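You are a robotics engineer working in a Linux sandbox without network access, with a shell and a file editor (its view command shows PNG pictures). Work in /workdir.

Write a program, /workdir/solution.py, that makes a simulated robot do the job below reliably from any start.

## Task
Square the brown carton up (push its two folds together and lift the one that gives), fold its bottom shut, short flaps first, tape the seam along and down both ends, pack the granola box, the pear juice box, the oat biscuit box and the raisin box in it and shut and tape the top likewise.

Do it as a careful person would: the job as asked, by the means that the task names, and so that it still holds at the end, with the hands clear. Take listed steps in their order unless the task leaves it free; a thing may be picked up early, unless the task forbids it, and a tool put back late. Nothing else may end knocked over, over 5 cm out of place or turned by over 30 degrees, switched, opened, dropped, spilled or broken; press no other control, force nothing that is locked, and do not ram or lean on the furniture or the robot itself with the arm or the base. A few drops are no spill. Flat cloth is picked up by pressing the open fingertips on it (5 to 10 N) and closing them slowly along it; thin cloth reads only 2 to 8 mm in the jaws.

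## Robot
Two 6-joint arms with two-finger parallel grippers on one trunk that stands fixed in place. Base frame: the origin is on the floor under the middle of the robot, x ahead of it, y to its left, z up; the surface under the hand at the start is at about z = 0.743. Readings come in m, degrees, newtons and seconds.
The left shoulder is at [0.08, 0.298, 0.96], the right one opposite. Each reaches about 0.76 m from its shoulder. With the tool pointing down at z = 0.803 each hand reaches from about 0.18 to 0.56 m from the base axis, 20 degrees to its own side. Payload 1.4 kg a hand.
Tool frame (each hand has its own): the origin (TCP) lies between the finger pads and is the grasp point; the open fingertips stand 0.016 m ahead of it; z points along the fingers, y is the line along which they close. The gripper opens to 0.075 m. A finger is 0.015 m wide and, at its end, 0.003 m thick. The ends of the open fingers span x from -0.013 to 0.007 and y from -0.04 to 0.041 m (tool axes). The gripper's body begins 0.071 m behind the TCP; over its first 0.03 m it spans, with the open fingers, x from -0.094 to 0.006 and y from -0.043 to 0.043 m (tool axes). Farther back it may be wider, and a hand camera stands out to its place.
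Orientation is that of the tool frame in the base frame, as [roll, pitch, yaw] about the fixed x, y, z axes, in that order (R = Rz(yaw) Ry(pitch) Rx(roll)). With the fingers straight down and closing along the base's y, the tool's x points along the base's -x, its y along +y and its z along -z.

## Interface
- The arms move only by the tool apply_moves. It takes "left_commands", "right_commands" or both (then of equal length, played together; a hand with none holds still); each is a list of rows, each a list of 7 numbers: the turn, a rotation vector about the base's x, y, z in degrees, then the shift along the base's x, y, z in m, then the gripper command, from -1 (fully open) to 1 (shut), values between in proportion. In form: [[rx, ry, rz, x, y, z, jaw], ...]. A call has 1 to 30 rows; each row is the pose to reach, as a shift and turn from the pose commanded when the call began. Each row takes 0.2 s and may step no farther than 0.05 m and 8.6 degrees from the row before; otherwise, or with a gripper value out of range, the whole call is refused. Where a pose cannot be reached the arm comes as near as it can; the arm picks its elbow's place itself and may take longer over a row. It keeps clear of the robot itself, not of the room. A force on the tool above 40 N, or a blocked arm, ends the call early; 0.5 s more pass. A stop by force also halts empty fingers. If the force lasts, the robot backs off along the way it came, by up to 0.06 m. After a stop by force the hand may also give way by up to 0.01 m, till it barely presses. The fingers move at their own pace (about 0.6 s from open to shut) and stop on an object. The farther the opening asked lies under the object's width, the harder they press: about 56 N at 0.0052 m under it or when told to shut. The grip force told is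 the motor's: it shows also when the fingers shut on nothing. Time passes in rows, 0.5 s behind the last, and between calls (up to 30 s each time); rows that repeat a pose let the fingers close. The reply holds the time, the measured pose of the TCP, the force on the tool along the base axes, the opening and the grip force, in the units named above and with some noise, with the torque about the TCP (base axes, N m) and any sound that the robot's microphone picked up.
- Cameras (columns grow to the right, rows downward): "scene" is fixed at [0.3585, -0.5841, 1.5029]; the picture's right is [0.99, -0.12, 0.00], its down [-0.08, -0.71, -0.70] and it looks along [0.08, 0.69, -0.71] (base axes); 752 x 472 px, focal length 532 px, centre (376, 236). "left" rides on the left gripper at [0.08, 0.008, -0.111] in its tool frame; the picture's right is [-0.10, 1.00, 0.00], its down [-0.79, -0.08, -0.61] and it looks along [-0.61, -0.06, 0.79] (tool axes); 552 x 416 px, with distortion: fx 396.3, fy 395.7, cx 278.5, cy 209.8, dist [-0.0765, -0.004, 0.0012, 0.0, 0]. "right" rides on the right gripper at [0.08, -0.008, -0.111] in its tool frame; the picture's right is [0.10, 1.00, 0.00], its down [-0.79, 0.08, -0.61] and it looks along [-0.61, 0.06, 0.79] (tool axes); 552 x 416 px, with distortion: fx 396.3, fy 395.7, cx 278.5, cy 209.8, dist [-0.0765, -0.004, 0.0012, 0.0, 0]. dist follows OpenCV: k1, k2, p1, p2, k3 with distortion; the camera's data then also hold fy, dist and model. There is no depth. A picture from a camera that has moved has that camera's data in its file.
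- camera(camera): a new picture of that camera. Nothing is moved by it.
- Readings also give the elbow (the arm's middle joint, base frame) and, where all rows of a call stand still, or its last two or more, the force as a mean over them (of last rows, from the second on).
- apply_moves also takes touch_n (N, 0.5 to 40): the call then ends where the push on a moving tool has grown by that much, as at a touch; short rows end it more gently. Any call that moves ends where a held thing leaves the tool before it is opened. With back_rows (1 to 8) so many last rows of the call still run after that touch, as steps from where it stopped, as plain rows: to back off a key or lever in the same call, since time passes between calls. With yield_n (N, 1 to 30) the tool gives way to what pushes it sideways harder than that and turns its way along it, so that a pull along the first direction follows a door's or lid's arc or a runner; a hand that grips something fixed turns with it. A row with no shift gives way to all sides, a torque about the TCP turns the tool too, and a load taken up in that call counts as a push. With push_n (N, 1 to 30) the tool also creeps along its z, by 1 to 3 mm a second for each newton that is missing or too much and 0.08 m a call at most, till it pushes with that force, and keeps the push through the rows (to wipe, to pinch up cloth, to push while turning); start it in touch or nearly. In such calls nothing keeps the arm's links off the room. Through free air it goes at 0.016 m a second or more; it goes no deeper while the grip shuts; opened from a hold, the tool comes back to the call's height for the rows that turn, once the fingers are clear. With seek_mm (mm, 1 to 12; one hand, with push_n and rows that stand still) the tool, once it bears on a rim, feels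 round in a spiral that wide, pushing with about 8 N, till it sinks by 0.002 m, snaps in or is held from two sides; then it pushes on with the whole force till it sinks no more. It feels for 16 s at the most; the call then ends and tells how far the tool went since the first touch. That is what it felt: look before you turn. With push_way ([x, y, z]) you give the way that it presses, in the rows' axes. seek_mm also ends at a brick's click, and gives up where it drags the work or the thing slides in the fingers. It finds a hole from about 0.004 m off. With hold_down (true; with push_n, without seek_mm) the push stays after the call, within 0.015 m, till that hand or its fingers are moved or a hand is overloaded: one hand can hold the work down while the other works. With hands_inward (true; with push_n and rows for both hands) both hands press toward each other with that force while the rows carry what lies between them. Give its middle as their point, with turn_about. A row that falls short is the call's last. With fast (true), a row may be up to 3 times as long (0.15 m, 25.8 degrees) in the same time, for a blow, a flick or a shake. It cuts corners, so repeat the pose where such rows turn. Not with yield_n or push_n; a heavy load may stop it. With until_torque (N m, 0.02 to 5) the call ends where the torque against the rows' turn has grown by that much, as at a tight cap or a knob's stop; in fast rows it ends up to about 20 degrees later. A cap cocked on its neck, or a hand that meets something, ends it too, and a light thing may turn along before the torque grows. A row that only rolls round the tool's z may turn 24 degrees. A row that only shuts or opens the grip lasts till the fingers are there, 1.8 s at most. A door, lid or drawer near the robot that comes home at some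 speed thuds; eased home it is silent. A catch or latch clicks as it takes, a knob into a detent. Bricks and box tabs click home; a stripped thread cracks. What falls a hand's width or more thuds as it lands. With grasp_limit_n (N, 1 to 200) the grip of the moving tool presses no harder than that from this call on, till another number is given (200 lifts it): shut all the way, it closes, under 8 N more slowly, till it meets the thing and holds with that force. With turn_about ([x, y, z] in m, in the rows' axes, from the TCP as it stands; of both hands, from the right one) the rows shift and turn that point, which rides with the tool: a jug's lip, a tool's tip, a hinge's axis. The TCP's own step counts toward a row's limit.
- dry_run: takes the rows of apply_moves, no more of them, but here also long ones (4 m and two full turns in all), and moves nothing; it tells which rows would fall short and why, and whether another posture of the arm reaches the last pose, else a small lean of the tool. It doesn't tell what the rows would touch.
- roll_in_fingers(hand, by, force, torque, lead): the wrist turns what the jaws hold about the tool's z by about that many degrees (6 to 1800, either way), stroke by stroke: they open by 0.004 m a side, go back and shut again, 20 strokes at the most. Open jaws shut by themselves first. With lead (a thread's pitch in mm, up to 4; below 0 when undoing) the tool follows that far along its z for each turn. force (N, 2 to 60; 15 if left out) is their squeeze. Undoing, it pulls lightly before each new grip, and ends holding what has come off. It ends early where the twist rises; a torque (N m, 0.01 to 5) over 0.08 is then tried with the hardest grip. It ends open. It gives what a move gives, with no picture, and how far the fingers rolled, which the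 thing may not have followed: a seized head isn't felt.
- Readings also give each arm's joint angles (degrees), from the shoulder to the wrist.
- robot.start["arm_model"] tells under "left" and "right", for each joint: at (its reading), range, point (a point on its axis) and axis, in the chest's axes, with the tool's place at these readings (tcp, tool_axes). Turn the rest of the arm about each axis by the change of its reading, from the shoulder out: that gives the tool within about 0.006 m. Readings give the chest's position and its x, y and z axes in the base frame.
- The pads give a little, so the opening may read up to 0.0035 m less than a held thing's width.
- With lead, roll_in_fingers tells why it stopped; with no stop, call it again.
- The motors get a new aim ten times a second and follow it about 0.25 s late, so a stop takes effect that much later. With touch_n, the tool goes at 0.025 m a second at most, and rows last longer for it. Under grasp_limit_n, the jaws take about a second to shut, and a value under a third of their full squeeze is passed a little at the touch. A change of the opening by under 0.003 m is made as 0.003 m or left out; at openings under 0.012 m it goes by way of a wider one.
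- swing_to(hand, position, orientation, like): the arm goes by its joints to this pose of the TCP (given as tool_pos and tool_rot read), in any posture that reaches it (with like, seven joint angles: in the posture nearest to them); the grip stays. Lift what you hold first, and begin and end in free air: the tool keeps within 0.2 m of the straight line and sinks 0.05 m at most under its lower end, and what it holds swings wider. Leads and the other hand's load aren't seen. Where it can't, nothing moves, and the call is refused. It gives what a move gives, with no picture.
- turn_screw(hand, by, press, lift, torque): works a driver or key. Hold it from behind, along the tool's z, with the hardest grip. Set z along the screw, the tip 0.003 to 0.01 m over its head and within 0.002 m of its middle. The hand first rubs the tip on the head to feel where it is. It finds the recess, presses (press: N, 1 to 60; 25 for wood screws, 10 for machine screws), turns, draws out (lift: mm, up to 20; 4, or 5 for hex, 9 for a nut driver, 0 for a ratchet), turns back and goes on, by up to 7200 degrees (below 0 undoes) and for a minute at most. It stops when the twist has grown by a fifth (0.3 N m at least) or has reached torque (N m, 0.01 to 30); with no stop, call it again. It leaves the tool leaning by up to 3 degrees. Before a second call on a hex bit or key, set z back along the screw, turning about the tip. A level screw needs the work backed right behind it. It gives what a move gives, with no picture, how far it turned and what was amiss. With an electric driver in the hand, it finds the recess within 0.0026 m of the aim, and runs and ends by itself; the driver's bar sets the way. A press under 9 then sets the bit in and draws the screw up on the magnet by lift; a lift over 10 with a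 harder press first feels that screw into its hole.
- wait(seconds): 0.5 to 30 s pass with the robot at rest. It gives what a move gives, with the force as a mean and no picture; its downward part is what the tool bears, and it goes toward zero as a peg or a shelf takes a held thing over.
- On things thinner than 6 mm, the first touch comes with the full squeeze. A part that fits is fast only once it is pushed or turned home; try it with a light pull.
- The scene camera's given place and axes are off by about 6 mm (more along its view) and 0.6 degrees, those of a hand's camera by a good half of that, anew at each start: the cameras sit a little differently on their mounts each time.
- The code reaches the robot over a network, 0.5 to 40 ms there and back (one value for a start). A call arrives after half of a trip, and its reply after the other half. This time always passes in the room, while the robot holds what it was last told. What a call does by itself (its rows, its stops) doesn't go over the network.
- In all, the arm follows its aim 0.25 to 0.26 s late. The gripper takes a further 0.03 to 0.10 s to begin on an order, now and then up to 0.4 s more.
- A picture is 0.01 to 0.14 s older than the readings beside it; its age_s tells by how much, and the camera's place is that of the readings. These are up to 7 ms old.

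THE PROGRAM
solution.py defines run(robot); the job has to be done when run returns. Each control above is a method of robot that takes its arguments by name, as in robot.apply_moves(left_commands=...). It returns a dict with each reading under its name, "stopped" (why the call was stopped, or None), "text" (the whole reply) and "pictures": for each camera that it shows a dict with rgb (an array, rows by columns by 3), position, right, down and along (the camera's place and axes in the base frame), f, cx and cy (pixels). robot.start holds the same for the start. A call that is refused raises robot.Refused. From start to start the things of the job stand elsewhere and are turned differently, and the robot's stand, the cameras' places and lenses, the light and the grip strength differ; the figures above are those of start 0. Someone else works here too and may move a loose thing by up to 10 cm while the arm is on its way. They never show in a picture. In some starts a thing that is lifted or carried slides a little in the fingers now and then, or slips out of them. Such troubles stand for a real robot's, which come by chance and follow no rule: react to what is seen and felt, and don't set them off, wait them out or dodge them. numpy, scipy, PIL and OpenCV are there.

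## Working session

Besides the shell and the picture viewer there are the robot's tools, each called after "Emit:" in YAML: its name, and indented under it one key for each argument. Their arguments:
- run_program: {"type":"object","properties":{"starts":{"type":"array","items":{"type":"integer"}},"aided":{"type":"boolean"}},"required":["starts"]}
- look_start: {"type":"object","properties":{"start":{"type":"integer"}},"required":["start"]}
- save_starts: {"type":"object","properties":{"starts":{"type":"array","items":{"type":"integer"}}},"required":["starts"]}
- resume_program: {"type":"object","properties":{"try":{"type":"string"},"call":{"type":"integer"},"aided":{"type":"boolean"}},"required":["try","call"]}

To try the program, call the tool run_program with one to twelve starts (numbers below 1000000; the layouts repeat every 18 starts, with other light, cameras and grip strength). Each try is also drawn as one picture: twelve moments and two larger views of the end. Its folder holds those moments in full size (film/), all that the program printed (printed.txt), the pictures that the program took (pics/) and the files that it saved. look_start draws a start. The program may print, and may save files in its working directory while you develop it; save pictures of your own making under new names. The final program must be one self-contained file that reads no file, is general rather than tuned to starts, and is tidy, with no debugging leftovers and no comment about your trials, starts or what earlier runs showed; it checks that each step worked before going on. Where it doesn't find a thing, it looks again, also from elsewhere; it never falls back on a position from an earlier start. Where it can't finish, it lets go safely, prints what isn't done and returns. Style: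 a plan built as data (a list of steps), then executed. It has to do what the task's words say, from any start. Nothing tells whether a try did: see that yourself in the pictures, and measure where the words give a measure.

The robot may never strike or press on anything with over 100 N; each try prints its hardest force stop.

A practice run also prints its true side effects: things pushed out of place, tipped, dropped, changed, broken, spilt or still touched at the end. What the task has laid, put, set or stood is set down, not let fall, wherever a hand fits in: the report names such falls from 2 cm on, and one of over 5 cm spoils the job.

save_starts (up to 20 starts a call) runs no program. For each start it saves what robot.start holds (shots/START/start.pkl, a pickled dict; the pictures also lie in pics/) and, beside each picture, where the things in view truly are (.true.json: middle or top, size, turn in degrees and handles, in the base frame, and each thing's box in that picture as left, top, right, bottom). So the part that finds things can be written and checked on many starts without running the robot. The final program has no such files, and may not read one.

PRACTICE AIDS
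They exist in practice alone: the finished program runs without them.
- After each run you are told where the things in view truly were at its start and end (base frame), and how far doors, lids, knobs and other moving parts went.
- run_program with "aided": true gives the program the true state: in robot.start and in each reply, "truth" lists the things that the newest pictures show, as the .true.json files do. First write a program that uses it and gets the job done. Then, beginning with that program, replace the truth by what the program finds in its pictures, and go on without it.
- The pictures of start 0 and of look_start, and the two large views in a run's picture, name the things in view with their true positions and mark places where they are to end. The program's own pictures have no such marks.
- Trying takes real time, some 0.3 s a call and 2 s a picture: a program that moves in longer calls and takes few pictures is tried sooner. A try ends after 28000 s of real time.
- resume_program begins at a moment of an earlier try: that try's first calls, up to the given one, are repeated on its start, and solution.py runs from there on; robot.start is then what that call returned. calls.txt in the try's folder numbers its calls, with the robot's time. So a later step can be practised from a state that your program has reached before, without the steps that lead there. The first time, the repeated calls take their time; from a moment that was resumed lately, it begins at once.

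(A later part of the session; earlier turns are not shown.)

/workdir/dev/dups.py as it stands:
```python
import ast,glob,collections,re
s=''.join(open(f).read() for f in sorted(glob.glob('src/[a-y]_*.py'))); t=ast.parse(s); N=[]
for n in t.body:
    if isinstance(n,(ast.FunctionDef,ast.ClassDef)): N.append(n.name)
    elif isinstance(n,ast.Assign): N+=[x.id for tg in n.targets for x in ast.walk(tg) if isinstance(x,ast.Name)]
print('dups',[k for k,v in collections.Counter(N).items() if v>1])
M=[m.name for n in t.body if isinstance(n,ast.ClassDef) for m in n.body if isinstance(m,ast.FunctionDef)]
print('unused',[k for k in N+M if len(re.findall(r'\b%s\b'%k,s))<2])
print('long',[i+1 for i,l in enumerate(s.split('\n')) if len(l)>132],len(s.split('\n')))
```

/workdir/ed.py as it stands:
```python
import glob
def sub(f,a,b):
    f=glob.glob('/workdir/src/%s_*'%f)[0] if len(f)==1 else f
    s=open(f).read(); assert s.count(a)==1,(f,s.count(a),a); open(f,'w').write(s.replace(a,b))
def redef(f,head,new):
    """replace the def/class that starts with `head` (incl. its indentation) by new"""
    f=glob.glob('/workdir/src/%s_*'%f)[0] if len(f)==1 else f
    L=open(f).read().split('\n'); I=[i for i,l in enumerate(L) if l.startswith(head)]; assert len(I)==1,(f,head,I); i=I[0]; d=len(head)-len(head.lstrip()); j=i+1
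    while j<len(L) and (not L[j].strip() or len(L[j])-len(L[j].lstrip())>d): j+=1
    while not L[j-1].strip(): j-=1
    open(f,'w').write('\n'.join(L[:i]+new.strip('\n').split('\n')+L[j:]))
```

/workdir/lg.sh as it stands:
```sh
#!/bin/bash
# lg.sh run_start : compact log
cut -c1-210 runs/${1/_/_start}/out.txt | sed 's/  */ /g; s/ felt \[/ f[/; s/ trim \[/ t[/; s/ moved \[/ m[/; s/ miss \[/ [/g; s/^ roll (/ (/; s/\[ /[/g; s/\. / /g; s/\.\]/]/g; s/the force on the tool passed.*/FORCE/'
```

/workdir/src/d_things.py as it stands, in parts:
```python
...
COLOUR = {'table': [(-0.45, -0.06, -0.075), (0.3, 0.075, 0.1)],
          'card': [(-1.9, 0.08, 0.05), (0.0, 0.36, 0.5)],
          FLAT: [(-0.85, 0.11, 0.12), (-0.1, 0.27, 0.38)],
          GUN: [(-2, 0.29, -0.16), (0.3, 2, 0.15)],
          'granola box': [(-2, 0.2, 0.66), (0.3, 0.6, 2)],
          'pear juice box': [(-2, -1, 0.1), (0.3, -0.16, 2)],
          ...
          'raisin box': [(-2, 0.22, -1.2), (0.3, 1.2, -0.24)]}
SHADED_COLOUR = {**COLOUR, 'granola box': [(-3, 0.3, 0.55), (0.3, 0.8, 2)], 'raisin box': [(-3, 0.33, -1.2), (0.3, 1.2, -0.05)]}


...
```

View /workdir/runs/122_start226/film.png

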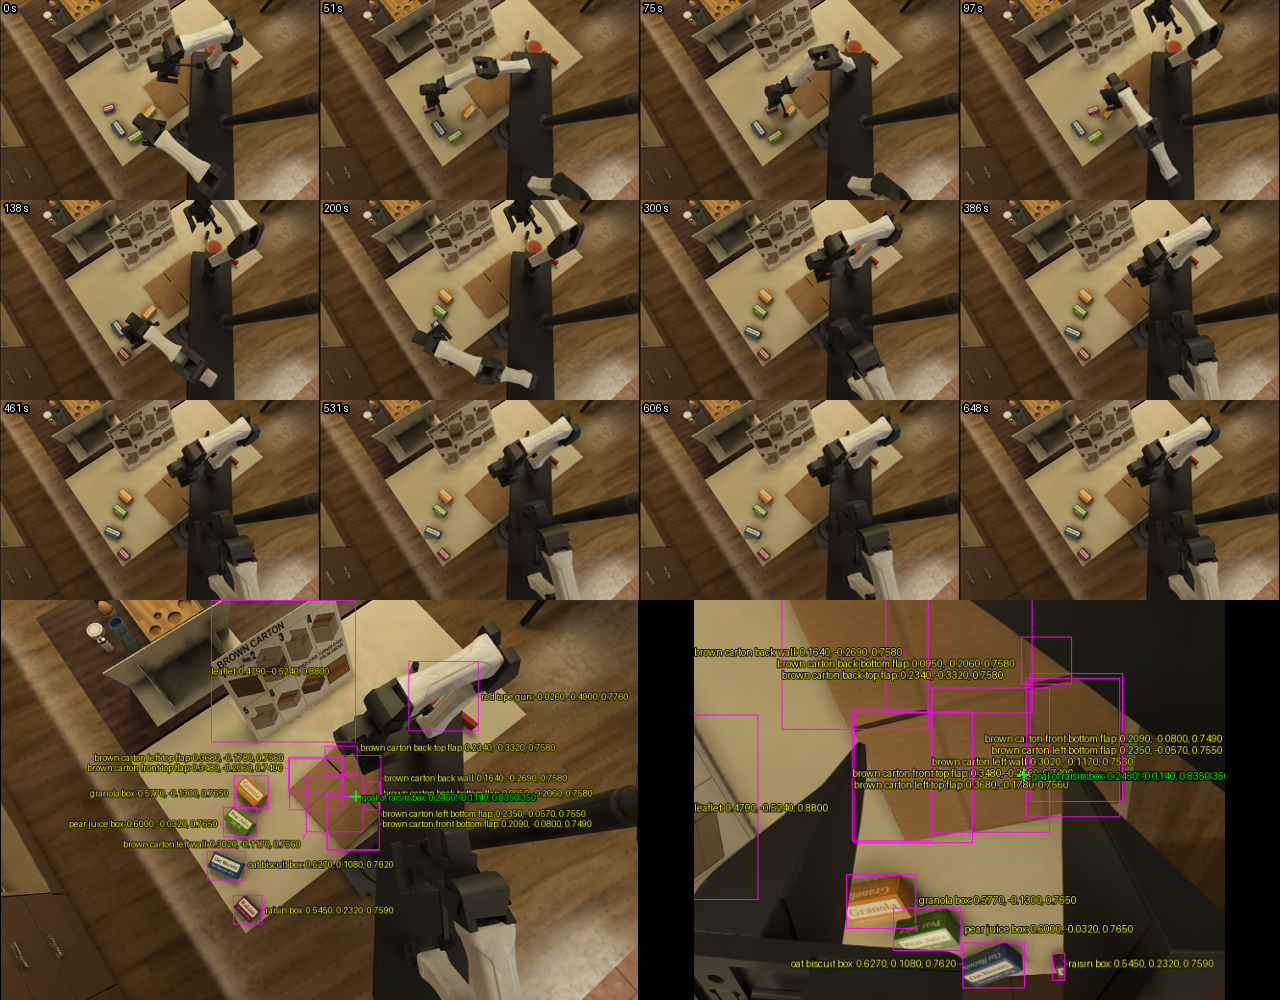

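```bash
cd /workdir && cat > dev/t.py <<'E'
exec(open('ed.py').read())
sub('d',"""SHADED_COLOUR = {**COLOUR, 'granola box': [(-3, 0.3, 0.55), (0.3, 0.8, 2)], 'raisin box': [(-3, 0.33, -1.2), (0.3, 1.2, -0.05)]}
""","""SHADED_COLOUR = {'granola box': [(-2.6, 0.4, 0.45), (0.3, 0.9, 2)],
                 'pear juice box': [(-2.6, -1, 0.17), (0.3, -0.03, 2)],
                 'oat biscuit box': [(-2.5, -1, -1), (0.3, 0.03, -0.15)],
                 'raisin box': [(-2.4, 0.38, -1.2), (0.3, 1.2, -0.05)]}
""")
E
python3 -c "exec(open('dev/t.py').read())"; python3 dev/dups.py; cat lay.py | head -30
```

```text
dups []
unused []
long [1297, 1436, 1461, 1684, 2212, 2409] 2578
import json,sys,glob,numpy as np
def things(n):
    T={}
    for c in ('scene','left','right'):
        for t in json.load(open(f'shots/{n}/pics/000_{c}.true.json'))['things']: T[t['name']]=t
    return T
if __name__=='__main__':
  for n in sorted((int(x.split('/')[1]) for x in glob.glob('shots/*')),key=lambda n:(n%18,n)):
    T=things(n); o=[]
    for k in ('brown carton','granola box','pear juice box','oat biscuit box','raisin box','red tape gun'):
        t=T.get(k); o.append('%s %5.2f %5.2f %4d'%(k[:3],*t['centre'][:2],t['yaw']) if t else k[:3]+' '*17)
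    print('%3d'%n,' | '.join(o))
```

```bash
cd /workdir && ./lg.sh 122_11 | grep -E "^==|^[a-z]" | cut -c1-150 | head -90
```

```text
== mark survey 23.1 cpu 13
gran 1,1,-6 | pear 1,0,0 | oat 0,0,0 | rais 3,0,-1 | tape 4,2,-0 | leaf -1,2,-0 | z -1 [-0 1 0 1.6 0.6 -1.3] [-0.1 -0.1 0.8 4.5 0.9 2.5]
square the carton up: there is no way to slide the carton
== mark fail1 288.7 cpu 55
== mark rec1 305.7 cpu 55
== mark square 481.4 cpu 78
== mark gun 481.4 cpu 78
== mark stand 583.7 cpu 85
== mark shorts 679.3 cpu 90
== mark longs 827.1 cpu 133
== mark tape 956.8 cpu 138
== mark flip 1080.2 cpu 149
== mark pack1 1160.3 cpu 153
== mark pack2 1216.8 cpu 155
== mark pack3 1263.9 cpu 157
== mark pack4 1345.3 cpu 159
== mark shorts2 1438.4 cpu 163
== mark longs2 1629.0 cpu 234
tape the top: the arms have stopped: they do not get on
== mark fail2 1781.5 cpu 301
== mark rec2 1826.5 cpu 303
tape the top: the arms have stopped: they do not get on
== mark fail3 1938.5 cpu 312
== mark rec3 1981.5 cpu 314
tape the top: the arms have stopped: they do not get on
== mark fail4 2094.5 cpu 323
== mark rec4 2140.4 cpu 326
tape the top: the arms have stopped: a pose is out of reach
== mark fail5 2248.1 cpu 336
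== mark rec5 2292.0 cpu 338
tape the top: the arms have stopped: stopped in row 13 (right hand): the arm was blocked (hand on something outside); the commanded pose is now the me
== mark fail6 2346.6 cpu 345
== mark rec6 2380.5 cpu 346
tape the top: the arms have stopped: a pose is out of reach
== mark fail7 2485.1 cpu 355
== mark rec7 2527.3 cpu 357
tape the top: the arms have stopped: a pose is out of reach
== mark fail8 2629.4 cpu 368
== mark rec8 2674.4 cpu 371
== mark tape2 2815.3 cpu 389
== mark home 2842.0 cpu 393
== mark clear 2844.9 cpu 393
== mark end 2844.9 cpu 393
```

```bash
cd /workdir && ./lg.sh 122_11 | sed -n '/mark shorts2/,/mark rec3/p' | cut -c1-230 | head -70; cat src/m_station.py
```

```text
== mark shorts2 1438.4 cpu 163
 > choose_station (0.45 -0.06 3) -> (0.41 0.05 66) spare 0.005 
 > choose_station (0.45 -0.06 3) -> (0.41 0.05 66) spare 0.005 
 > plan_shift (0.45 -0.06 3) -> (0.41 0.05 44)
 see#216 t=1490 [0.41 0.052] yaw 41 skew 0 n33 f1 l84 r87 sup 0.63/134 | err [3 2 -0] -0 wall 89.9 bt=31 fb=90 lt=85 rb=90 rt=85
 > plan_shift (0.41 0.05 41) -> (0.41 0.05 66)
 see#219 t=1511 [0.409 0.052] yaw 65 skew 0 n32 f1 l82 r87 sup 0.63/142 | err [4 3 -0] 0 wall 89.9 bb=90 bt=31 fb=90 lt=85 rb=90 rt=85
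 > plan_shift (0.41 0.05 65) -> (0.41 0.05 66)
 see#222 t=1528 [0.411 0.052] yaw 65 skew 0 n32 f1 l82 r87 sup 0.63/141 | err [4 2 -0] -0 wall 89.9 bb=90 bt=31 fb=90 lt=85 rb=90 rt=85
 > plan_shift (0.41 0.05 65) -> (0.41 0.05 66)
 see#225 t=1548 [0.413 0.054] yaw 66 skew 0 n32 f1 l82 r87 sup 0.60/138 | err [4 1 -0] -0 wall 89.9 bb=90 bt=31 fb=90 lt=85 rb=90 rt=85
 see#228 t=1574 [0.41 0.051] yaw 68 skew 0 n50 f3 l85 r89 sup 0.64/138 | err [4 1 -0] 0 wall 89.9 bt=49 fb=90 lt=87 rb=90 rt=87
 > choose_station (0.41 0.05 68) -> (0.41 0.05 68) spare 0.020 
 > pinch_flap left at [87 15 123] z [0 -0.17 -0.98] x [-0 0.98 -0.17]
 see#231 t=1597 [0.411 0.055] yaw 68 skew -0 n50 f25 l85 r89 sup 0.65/130 | err [3 3 -0] 0 wall 89.9 bt=49 fb=90 ft=24 lt=87 rb=90 rt=87
 see#234 t=1629 [0.41 0.052] yaw 68 skew -0 n53 f53 l87 r88 sup 0.66/124 | err [2 1 -0] -0 wall 89.9 bt=52 ft=51 lt=87 rt=88
== mark longs2 1629.0 cpu 234
 > choose_station (0.41 0.05 68) -> (0.41 0.01 61) spare 0.007 
 > choose_station (0.41 0.05 68) -> (0.41 0.01 61) spare 0.007 
 > plan_shift (0.41 0.05 68) -> (0.41 0.01 61)
 see#237 t=1675 [0.413 0.013] yaw 63 skew 0 n52 f52 l87 r90 sup 0.60/119 | err [5 1 -0] -0 wall 89.9 bt=51 ft=50 lt=87 rt=87
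 > pick_up tape gun (0.19 -0.58 351) off -0.060 dip 80
 spot True tape 5,-4,0 | z -8
 spot True tape 7,-5,0 | z -8
 see#244 t=1715 [0.408 0.012] yaw 63 skew 0 n90 f90 l90 r90 sup 0.61/57 | err [-0 1 -0] -0 wall 89.9 bt=90 ft=88 lt=90 rt=90
 sight [-0 0 -4]
 !! 1721.3 apply_moves ['the right wrist leant on something, up to 5 N', 'heard: rip']
 (-1, 0.059, -90, 32, 5) True [-1 -1 0] f[0 -1 0] t[0 0 0] FL [-4 4 26] rip
 !! 1723.0 apply_moves ['heard: snap, rip']
 (-1, 0.03, -90, 32, 5) True [0 0 -4] f[0 -1 0] t[1 0 3] FL [-4 5 26] snap, rip
 (-1, 0.011, -90, 32, 4) True [0 0 -2] f[0 -1 0] t[1 0 4] FL [-4 5 26] 
 (-0.9, 0, 0, 30, 0, 0.008) True [3 -2 4] f[0 -1 0] t[-1 1 0] FL [-4 4 25] 
 (-0.9, 0, 0, 30, 3) True [-1 -3 -2] f[0 -1 0] t[-1 3 0] FL [-3 5 24] rip
 (-0.88, 0, 0, 28, 7) True [1 -4 -4] f[0 -1 -3] t[-1 5 0] FL [-3 5 24] 
 (-0.7, 0, 0, 16, 7) True [-1 2 -3] f[0 -1 -4] t[-1 4 0] FL [-4 5 24] rip
 (-0.45, 0, 0, 3, 7) True [-1 4 0] f[0 -1 -4] t[0 2 0] FL [-3 5 23] rip
 (-0.2, 0, 0, 0, 7) True [0 -5 1] f[0 -1 -4] t[0 4 0] FL [-4 5 25] rip
 (0.15, 0, 0, 0, 7) True [3 -3 1] f[0 0 -3] t[-2 7 0] FL [1 0 18] rip
 (0.42, 0, 0, -9, 7) True [0 3 1] f[0 0 -3] t[-2 5 0] FL [0 -0 17] rip
 (0.64, 0, 0, -26, 7) True [-2 6 0] f[0 0 -3] t[0 1 0] FL [0 -0 16] rip
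 !! 1751.0 apply_moves ["right hand out of reach, approached as far as the arm can: row 12 (row 12: the arm would meet the robot's body; short by 0.005 m and 1.0 degrees)", 'heard: rip']
 !! 1752.5 apply_moves ["right hand out of reach, approached as far as the arm can: row 1 (row 1: the arm would meet the robot's body; short by 0.023 m and 2.0 degrees)"]
 !! 1754.0 apply_moves ["right hand out of reach, approached as far as the arm can: row 1 (row 1: the arm would meet the robot's body; short by 0.024 m and 4.0 degrees)"]
 !! 1755.5 apply_moves ["right hand out of reach, approached as far as the arm can: row 1 (row 1: the arm would meet the robot's body; short by 0.026 m and 5.0 degrees)"]
 !! 1757.0 apply_moves ["right hand out of reach, approached as far as the arm can: row 1 (row 1: the arm would meet the robot's body; short by 0.014 m and 3.0 degrees)"]
 !! 1758.5 apply_moves ["right hand out of reach, approached as far as the arm can: row 1 (row 1: the arm would meet the robot's body; short by 0.015 m and 4.0 degrees)"]
 !! 1760.0 apply_moves ["right hand out of reach, approached as far as the arm can: row 1 (row 1: the arm would meet the robot's body; short by 0.02 m and 5.0 degrees)"]
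 !! 1760.7 swing_to ['heard: snap']
 !! 1761.5 apply_moves ["right hand out of reach, approached as far as the arm can: row 1 (row 1: the arm would meet the robot's body; short by 0.025 m and 6.0 degrees)"]
 !! 1763.0 apply_moves ["right hand out of reach, approached as far as the arm can: row 1 (row 1: the arm would meet the robot's body; short by 0.026 m and 6.0 degrees)"]
 !! 1764.5 apply_moves ["right hand out of reach, approached as far as the arm can: row 1 (row 1: the arm would meet the robot's body; short by 0.017 m and 4.0 degrees)"]
 !! 1765.9 apply_moves ["right hand out of reach, approached as far as the arm can: row 1 (row 1: the arm would meet the robot's body; short by 0.018 m and 5.0 degrees)"]
 !! 1767.4 apply_moves ["right hand out of reach, approached as far as the arm can: row 1 (row 1: the arm would meet the robot's body; short by 0.021 m and 5.0 degrees)"]
 !! 1768.9 apply_moves ["right hand out of reach, approached as far as the arm can: row 1 (row 1: the arm would meet the robot's body; short by 0.019 m and 5.0 degrees)"]
 !! 1770.4 apply_moves ["right hand out of reach, approached as far as the arm can: row 1 (row 1: the arm would meet the robot's body; short by 0.02 m and 5.0 degrees)"]
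 !! 1771.8 apply_moves ["right hand out of reach, approached as far as the arm can: row 1 (row 1: the arm would meet the robot's body; short by 0.02 m and 5.0 degrees)"]
 !! 1773.3 apply_moves ["right hand out of reach, approached as far as the arm can: row 1 (row 1: the arm would meet the robot's body; short by 0.018 m and 5.0 degrees)"]
 !! 1774.8 apply_moves ["right hand out of reach, approached as far as the arm can: row 1 (row 1: the arm would meet the robot's body; short by 0.02 m and 5.0 degrees)"]
 !! 1776.3 apply_moves ["right hand out of reach, approached as far as the arm can: row 1 (row 1: the arm would meet the robot's body; short by 0.02 m and 5.0 degrees)"]
 !! 1777.8 apply_moves ["right hand out of reach, approached as far as the arm can: row 1 (row 1: the arm would meet the robot's body; short by 0.021 m and 5.0 degrees)"]
 !! 1779.2 apply_moves ["right hand out of reach, approached as far as the arm can: row 1 (row 1: the arm would meet the robot's body; short by 0.02 m and 5.0 degrees)"]
tape the top: the arms have stopped: they do not get on
== mark fail2 1781.5 cpu 301
 > put_down (0.19 -0.58 350)
 see#247 t=1826 [0.412 0.014] yaw 63 skew 0 n101 f89 l86 r89 sup 0.57/111 | err [4 3 -0] -0 wall 89.9 bt=90 ft=90 lt=90 rt=90
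== mark rec2 1826.5 cpu 303
 > choose_station (0.41 0.01 63) -> (0.41 0.01 63) spare 0.005 
 > pick_up tape gun (0.19 -0.58 350) off -0.060 dip 80
 spot True tape 5,-3,-0 | z -8
 spot True tape 7,-4,0 | z -8


# ---------------------------------------------------------------- making room for a piece of work

SEARCHED = (-5, 4.1), (-5, 6.1), (-3, 3.1)         # how many steps in x, y and yaw a station may lie from the usual one


def choose_station(bench, usual, room_for, stuck, step=1.0):
    """Where a piece of work is best done, and a test for whether a box hinders it there.

    usual is the (x, y, yaw) that suits the arms; room_for(bench, carton) gives the room that the work has to spare;
    stuck names the boxes for which there is no other place.
    """
    carton, bare = bench.carton, bench.imagined(*(bench.things[name] for name in stuck))

    def hinders(station, spare, box, *others):
        gaps = [distance_to(box.blocks(), carton.toward(station, k, k).outline() + 0.02 * UP).min() for k in np.linspace(0, 1, 5)]
        return (min(gaps) < min(0.02, gaps[0] - 0.002)
                or room_for(bench.imagined(box, *others), station) < min(0.8 * spare, 0.012))

    options = [(0.08 + math.hypot(x, y) + (abs(turn) + turn ** 2 / 10) / 400,
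                replace(carton, place=vec(usual[0] + x, usual[1] + y, bench.z), yaw=usual[2] + turn))
               for x, y, turn in vec(*combinations(*(np.arange(*span, step) for span in SEARCHED))) * (0.03, 0.04, 10)]
    least, best = math.inf, None
    for cost, station in [(0.0, carton)] + sorted(options, key=lambda option: option[0]):
        if cost > least or (free := bare.free_round(station) + 0.01 * (station is carton)) < 0.012:
            continue
        spare = room_for(bare, station)
        cost += 2500 * max(0.0, 0.018 - spare) ** 2 + 10 * max(0.0, 0.02 - free)
        if spare > 0 and cost < least:
            test = functools.partial(hinders, station, spare)
            cost += 100 * max(0.0, HOLDABLE - two_tip_hold(bare, [station], 90)[0]) * (station is not carton)
            cost += sum(0.4 if box.name in stuck else 0.07 for box in filter(test, bench.loose_boxes()))
            if cost < least:
                least, best = cost, (station, test)
    if least > 0.7 and step == 1:
        return choose_station(bench, usual, room_for, stuck, 0.5)
    if best is None:
        raise Cramped('there is no place on the table for this work')
    return best


def clear_station(bench, usual, room_for, stuck=()):
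    """Choose where to do a piece of work, and clear away the boxes that hinder it there.

    Boxes on the right go at once, while the carton is flat: later it would shut them off from the left hand.
    """
    def harmless(box):
        return box.name in stuck or not hinders(box, *staying)

    def also_on_the_left(box):
        return box.place[1] > 0.07 and not hinders(box, *staying)

    (station, hinders), staying = choose_station(bench, usual, room_for, stuck), []
    for name in [box.name for box in sorted(bench.loose_boxes(), key=hinders)]:
        wishes = [also_on_the_left] * bench.carton.flat + [harmless]
        if not any(suits(bench.things[name]) or move_box(bench, name, suits) for suits in wishes):
            return clear_station(bench, usual, room_for, (*stuck, name))
        staying.append(bench.things[name])
    return station


def bring_carton(bench, usual, room_for):
    """Bring the carton to where a piece of work can be done."""
    station = clear_station(bench, usual, room_for)
    wanted = min(0.005, room_for(bench, station) / 2)
    for shifts in itertools.count():
        near = miss_between(bench.carton, station) < 0.03
        if room_for(bench, bench.carton) > (0.0 if shifts > 3 else wanted if near else 0.012) and (near or shifts):
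            return
        if shifts > 4:
            raise Cramped('the carton does not get to where there is room')
        (carry_by_flap if bench.carton.shears else shift_carton)(bench, station)
```

```bash
cd /workdir && cat src/k_tape.py
```

```text
# ---------------------------------------------------------------- taping

GUN_LEAN, GUN_ROLL = vec(10, 0, -12, 22, 34, 10, -10, -25), vec(0, 0, 0, 0, 0, 180, 180, 180)
CARRYING = Grasp(vec(np.where(GUN_ROLL, -0.065, -0.08), HANDLE[1], 0.025), Ry(180 - GUN_LEAN) @ Rz(GUN_ROLL))
TAPING = Grasp(vec(-0.06, HANDLE[1], 0.025), Ry(170) @ Rz(180))     # the only one with which the roller gets round
HANGING = np.array([[0, 0, -1], [0, -1, 0], [-1, 0, 0]])            # the gun's axes over a seam that runs along y
TAPE_WIDTH = 0.048
TAPE_DOWN = 0.059                                                   # how far the roller goes down each end


def roller_at(carton, along, down, bearing, lean, force=0.0, gap=0.0):
    """The aim for the roller on the seam; it lies off the carton by `bearing` from straight up.

    At the left end the hand dips, which keeps its camera above the robot's body.
    """
    normal = carton.R @ vec(0, sin(bearing), cos(bearing))
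    spot = carton.at(0, along * (LENGTH + CARD) / 2, (HEIGHT + CARD) / 2 - down) + (ROLLER_RADIUS + gap) * normal
    R = carton.R @ Ry(11 * (bearing > 0)) @ Rx(lean) @ HANGING @ TAPING.R
    return Aim(spot, R, -force * normal, TAPING.in_tool(ROLLER))


# The roller's way as (along, down, bearing, lean, force, gap). It eases off round the edges, where it would shoot ahead.
BEFORE_THE_END, IN_SIGHT = (-1, -0.04, -90, 28, 0, 0.04), (-0.5, 0, 0, 5, 0, 0.035)
UP_THE_END = [(-1, TAPE_DOWN, -90, 32, 5), (-1, 0.03, -90, 32, 5), (-1, 0.011, -90, 32, 4)]
ONTO_THE_TOP = [(-1, 0.003, -90, 32, 1), (-1, -0.008, -90, 32, 0)]
FIRST_HALF = [(-0.9, 0, 0, 30, 0, 0.008), (-0.9, 0, 0, 30, 3), (-0.88, 0, 0, 28, 7),
              (-0.7, 0, 0, 16, 7), (-0.45, 0, 0, 3, 7), (-0.2, 0, 0, 0, 7)]
SECOND_HALF = [(0.15, 0, 0, 0, 7), (0.42, 0, 0, -9, 7), (0.64, 0, 0, -26, 7)]
OFF_THE_TOP = [(0.8, 0, 0, -35, 7), (0.92, 0, 0, -42, 5), (0.96, 0, 0, -47, 0),
               (1, -0.004, 90, -52, 0, 0.012), (1, 0.02, 90, -52, 0, 0.014)]
DOWN_THE_END = [(1, down, 90, -52, 5.5) for down in (0.02, 0.04, TAPE_DOWN, 0.035, 0.008)]


class Roller:
    """Runs the roller along the carton: it gives way across the surface and keeps to its line along it."""

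    def __init__(self, bench):
        self.bench, self.point, self.felt, self.trim = bench, TAPING.in_tool(ROLLER), ZERO, ZERO

    def at(self, *mark, **how):
        return replace(roller_at(self.bench.carton, *mark, **how), point=self.point)

    def sight(self):
        """Find where the roller really hangs, by the orange tape on it; the left camera looks along the seam."""
        robot = self.bench.robot
        robot.move(step=0.015, turn=5, right=self.at(*IN_SIGHT))
        robot.settle('right')
        view = self.bench.glance((0.004, 1.5, 0.5, 0.1))[0][0]
        x, z = np.meshgrid(np.arange(-40, 41) * 0.002, np.arange(-25, 26) * 0.002)
        offsets = turned(self.bench.carton.R, vec(x, 0, z))
        orange = sample(view.tones, view.project(robot.place('right') + offsets))[..., 1:].sum(axis=-1) > 0.85
        orange &= z > -IN_SIGHT[-1]
        band = (np.abs(x) < TAPE_WIDTH / 2) & (np.abs(z) < ROLLER_RADIUS)
        beside = (np.abs(x) < TAPE_WIDTH / 2 + 0.01) & (np.abs(z + 0.005) < ROLLER_RADIUS + 0.005) & ~band
        match = cv2.filter2D(np.float32(orange), -1, np.float32(band) - beside) / band.sum()
        offset = offsets.reshape(-1, 3)[match.argmax()]
        if match.max() < 0.5 or norm(offset) > 0.04:
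            raise Failed('the tape gun sits askew in the jaws')
        self.point = self.point + offset @ robot.aim('right').R

    def go(self, *marks):
        aims = [self.at(*mark) for mark in marks]
        self.bench.robot.move(step=0.007, turn=5, right=[aim.shifted(self.felt + self.trim, aim.force) for aim in aims])

    def reaches(self, mark):
        """Go to a mark, and learn from where the roller gets to."""
        aim, normal = self.at(*mark), self.bench.carton.R @ Rx(-mark[2]) @ UP
        self.go(mark)
        miss = self.bench.robot.place('right') - aim.p - self.felt
        across = (miss @ normal) * normal
        if norm(miss - across) > 0.016 or norm(across) > 0.03:
            self.trim = ZERO
            return False
        if norm(aim.force) > 4.5:
            self.felt = np.clip(self.felt + 0.6 * across, -0.02, 0.02)
        self.trim = self.trim - 0.6 * miss
        self.trim = self.trim - (self.trim @ normal) * normal
        return norm(across) < 0.016

    def run(self, marks):
        """Where the roller catches or slips, it is brought to the mark without pressure and pressed on again."""
        for mark in marks:
            if not any(self.reaches(aim) and aim is mark for aim in (mark, mark, (*mark[:4], 0, 0.018), mark, mark)):
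                raise Failed('the roller has left its line')


def seam_holds(bench, carton):
    """The room to spare for taping, and how the left hand holds the flaps down for each half of the seam."""
    robot, around = bench.imagined().robot, bench.surroundings(GUN)
    robot.arms['right'].carry(*load_of(bench.things[GUN], TAPING))
    robot.arms['right'].opening = 0.0
    choices = [((0, 0.075), (-90, 55, 0), combinations((0, -15, 15, 30), (0, 10, -7), (0,)), FULL_OPENING,
                UP_THE_END[::2] + FIRST_HALF[1::2]),
               ((0.07, 0.05), (-150, 25, -70), combinations(range(-15, 61, 15), (0, 10, 20, -7), (0, 35, 70)), 0.0,
                SECOND_HALF[::2] + OFF_THE_TOP[2::2] + DOWN_THE_END[2:3])]
    shut, holds, least = around + carton.shut().blocks(), [], 1.0
    for spot, posture, changes, opening, marks in choices:
        robot.arms['left'].opening = opening
        aims = Aim(carton.at(*spot, HEIGHT / 2 + CARD), carton.R @ slant(*(vec(*changes) + posture).T))
        way = [roller_at(carton, *mark) for mark in marks]
        spare = robot.comfort('left', [(aims, shut)] + [(aims, [], robot.arms['right'].joints(aim)[0]) for aim in way])
        best = np.argmax(np.minimum(spare, ENOUGH) - norm(vec(*changes)) / 10000)
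        least = min(least, spare[best], robot.comfort('right', [(aim, around) for aim in way])[0])
        holds.append(aims[best])
    return least, holds


def room_to_tape(bench, carton):
    return seam_holds(bench, carton)[0]


def room_round_gun(bench, guns):
    """How far the gun would stay from all other things and from the table's edge at each of many poses."""
    parts = np.array([guns.place + turned(Rz(guns.yaw), part) for part in (HANDLE - 0.02 * EX, ROLL, ROLLER)])
    others = bench.surroundings(GUN)[1:] + [bench.carton.footprint()]
    return np.minimum(distance_to(others, parts) - 0.06, bench.from_edge(parts) - 0.01).min(axis=0)


def gun_in_reach(bench):
    return ease_of(bench, 'right', bench.things[GUN], CARRYING).max() > 0.004


def draw_gun_near(bench):
    """While the gun's handle is out of reach, slide it nearer with fingertips on its roll, as far as that can be done."""
    for _ in range(5):
        if gun_in_reach(bench):
            return
        gun, shifts = bench.things[GUN], 0.07 * direction(np.arange(0, 360, 15))
        guns = replace(gun, place=gun.place + shifts)
        ease = np.max([ease_of(bench, 'right', guns, grasp) for grasp in CARRYING], axis=0)
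        for shift in shifts[np.argsort(-np.minimum(ease, room_round_gun(bench, guns)))][:8]:
            merit, aim = drag_aim(bench, 'right', gun, shift)
            if merit:
                drag(bench, replace(gun, place=gun.place + shift), 'right', aim, 8)
                break


def move_gun(bench, guns, merit):
    """Carry the gun to the best of many poses, among those that one grasp can bring it to."""
    draw_gun_near(bench)
    if not gun_in_reach(bench):
        raise Cramped('the tape gun is out of reach')
    spare = np.array([np.minimum(now, ease_of(bench, 'right', guns, grasp) if now > 0 else np.zeros(len(merit)))
                      for now, grasp in zip(ease_of(bench, 'right', bench.things[GUN], CARRYING), CARRYING)])
    score = np.where(spare > 0.003, merit + np.minimum(spare, 0.014) - np.abs(GUN_LEAN - 10)[:, None] / 20000, -np.inf)
    grasp, best = np.unravel_index(np.argmax(score), score.shape)
    if score.max() == -np.inf:
        raise Cramped('there is no place for the tape gun')
    pick_up(bench, 'right', GUN, CARRYING[grasp])
    put_down(bench, 'right', CARRYING[grasp], Thing(GUN, guns.place[best], guns.yaw[best]))


def lay_gun_ready(bench):
    """Lay the gun where the right hand can take it for taping, out of the carton's way."""
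    if ease_of(bench, 'right', bench.things[GUN], TAPING)[0] < 0.002:
        x, y, yaw = combinations(np.arange(0.15, 0.63, 0.025), np.arange(-0.7, -0.14, 0.025), range(-10, 141, 10))
        guns = Thing(GUN, vec(x, y, bench.z), yaw)
        spare = np.minimum(ease_of(bench, 'right', guns, TAPING), room_round_gun(bench, guns))
        move_gun(bench, guns, np.where(spare > 0.003, np.minimum(spare, 0.014) - 0.02 * np.hypot(x - 0.4, y + 0.52), -np.inf))


def put_gun_back(bench):
    """Lay the gun where it was found, or as near to that as the arm reaches."""
    gun, home = bench.things[GUN], bench.gun_home
    if norm(gun.place - home.place) > 0.02 or abs(wrap(gun.yaw - home.yaw)) > 12:
        x, y, turn = combinations(np.arange(-10, 11) / 100, np.arange(-10, 11) / 100, range(-20, 21, 10))
        move_gun(bench, Thing(GUN, home.place + vec(x, y, 0), wrap(home.yaw + turn)), -2 * np.hypot(x, y) - np.abs(turn) / 500)


def tape_contrast(carton, views, marks):
    """How much more orange or shiny than the card beside them places on the seam look; -1 where no view shows them."""
    along, down, bearing = np.transpose(marks)
    normals = turned(carton.R, vec(0, sin(bearing), cos(bearing)))
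    points = carton.at(vec(-0.04, -0.008, 0.008, 0.04)[:, None], along * (LENGTH + CARD) / 2, (HEIGHT + CARD) / 2 - down)
    contrast = np.full(len(marks), -1.0)
    for view in views:
        tones = sample(view.tones, view.project(points))
        shine, red, yellow = tones.T @ vec(-0.5, 0.5, 0.5, -0.5)
        on_card = view.shows(points).all(axis=0) & (np.ptp(tones[..., 0], axis=0) < 0.8)
        seen = on_card & (np.sum(unit(view.place - points[1]) * normals, axis=-1) > 0.3)
        contrast = np.maximum(contrast, np.where(seen, red + yellow + 1.7 * np.maximum(shine, 0), -1))
    return contrast


def check_tape(bench):
    """Look for bare places along the seam and down its left end."""
    centre = bench.carton.centre
    bench.robot.travel(bench.obstacles(), 0.0, left=bench.lookout('left', centre), right=bench.lookout('right', centre + 0.12 * UP))
    views, _ = bench.glance((0.01, 4, 0.5, 0.1), [bench.carton, bench.carton.sprung()])
    marks = [(along, 0, 0) for along in np.linspace(-0.9, 0.9, 19)] + [(1, down, 90) for down in (0.015, 0.027, 0.04)]
    contrast = tape_contrast(bench.carton, views, marks)
    if np.any(contrast[contrast > -1] < 0.07):
        raise Failed('the seam is not taped all the way')


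def tape_seam(bench):
    """Run the gun up the right end, along the seam and down the left end, while the left hand holds the flaps down.

    The hands' cameras do not see the right end, so there the tape has to be heard coming off the roll.
    """
    bring_carton(bench, TAPING_PLACE, room_to_tape)
    lay_gun_ready(bench)
    robot, carton = bench.robot, bench.carton
    both, edge = seam_holds(bench, carton)[1]
    pick_up(bench, 'right', GUN, TAPING)
    roller = Roller(bench)
    robot.travel(bench.obstacles(GUN), pace=0.8, right=roller.at(*BEFORE_THE_END))
    robot.travel(bench.obstacles(GUN), FULL_OPENING, left=both.shifted(0.08 * UP))
    press = np.interp(norm((both.p - ARM_BASE['left']) * LEVEL), (0.35, 0.5), (14, 21))      # near its base an arm adds to it
    robot.move(step=0.01, left=[both.shifted(0.025 * UP, -press / 2 * UP), both.shifted(ZERO, -press * UP)])
    bench.carton = carton.shut()
    roller.sight()
    robot.move(step=0.02, turn=5, right=[roller.at(*BEFORE_THE_END), roller.at(*UP_THE_END[0][:4], gap=0.03)])
    robot.settle('right')
    robot.heard = ''
    roller.run(UP_THE_END[:2])
    if robot.heard.rfind('rip') <= robot.heard.rfind('snap'):
        raise Failed('the tape does not take')
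    robot.heard = ''
    roller.run(UP_THE_END[2:])
    roller.go(*ONTO_THE_TOP)
    roller.run(FIRST_HALF)
    robot.move(left=both.shifted(0.04 * UP))
    robot.travel(bench.obstacles(GUN), 0.0, left=edge.shifted(0.035 * UP))
    robot.move(step=0.01, left=[edge.shifted(0.004 * UP), edge.shifted(ZERO, -15 * UP)])
    roller.felt = roller.felt * UP
    roller.run(SECOND_HALF)
    roller.go(*OFF_THE_TOP)
    roller.run(DOWN_THE_END[:1])
    torn = 'snap' in robot.heard
    roller.run(DOWN_THE_END[1:])
    robot.move(step=0.012, right=roller.at(*DOWN_THE_END[-1][:4], gap=0.035))
    robot.move(left=edge.shifted(0.04 * UP))
    robot.travel(bench.obstacles(GUN), FULL_OPENING, left=bench.lookout('left', carton.centre, 45))
    put_down(bench, 'right', TAPING, bench.things[GUN])
    check_tape(bench)
    if torn:
        raise Failed('the tape has torn on the way')
```

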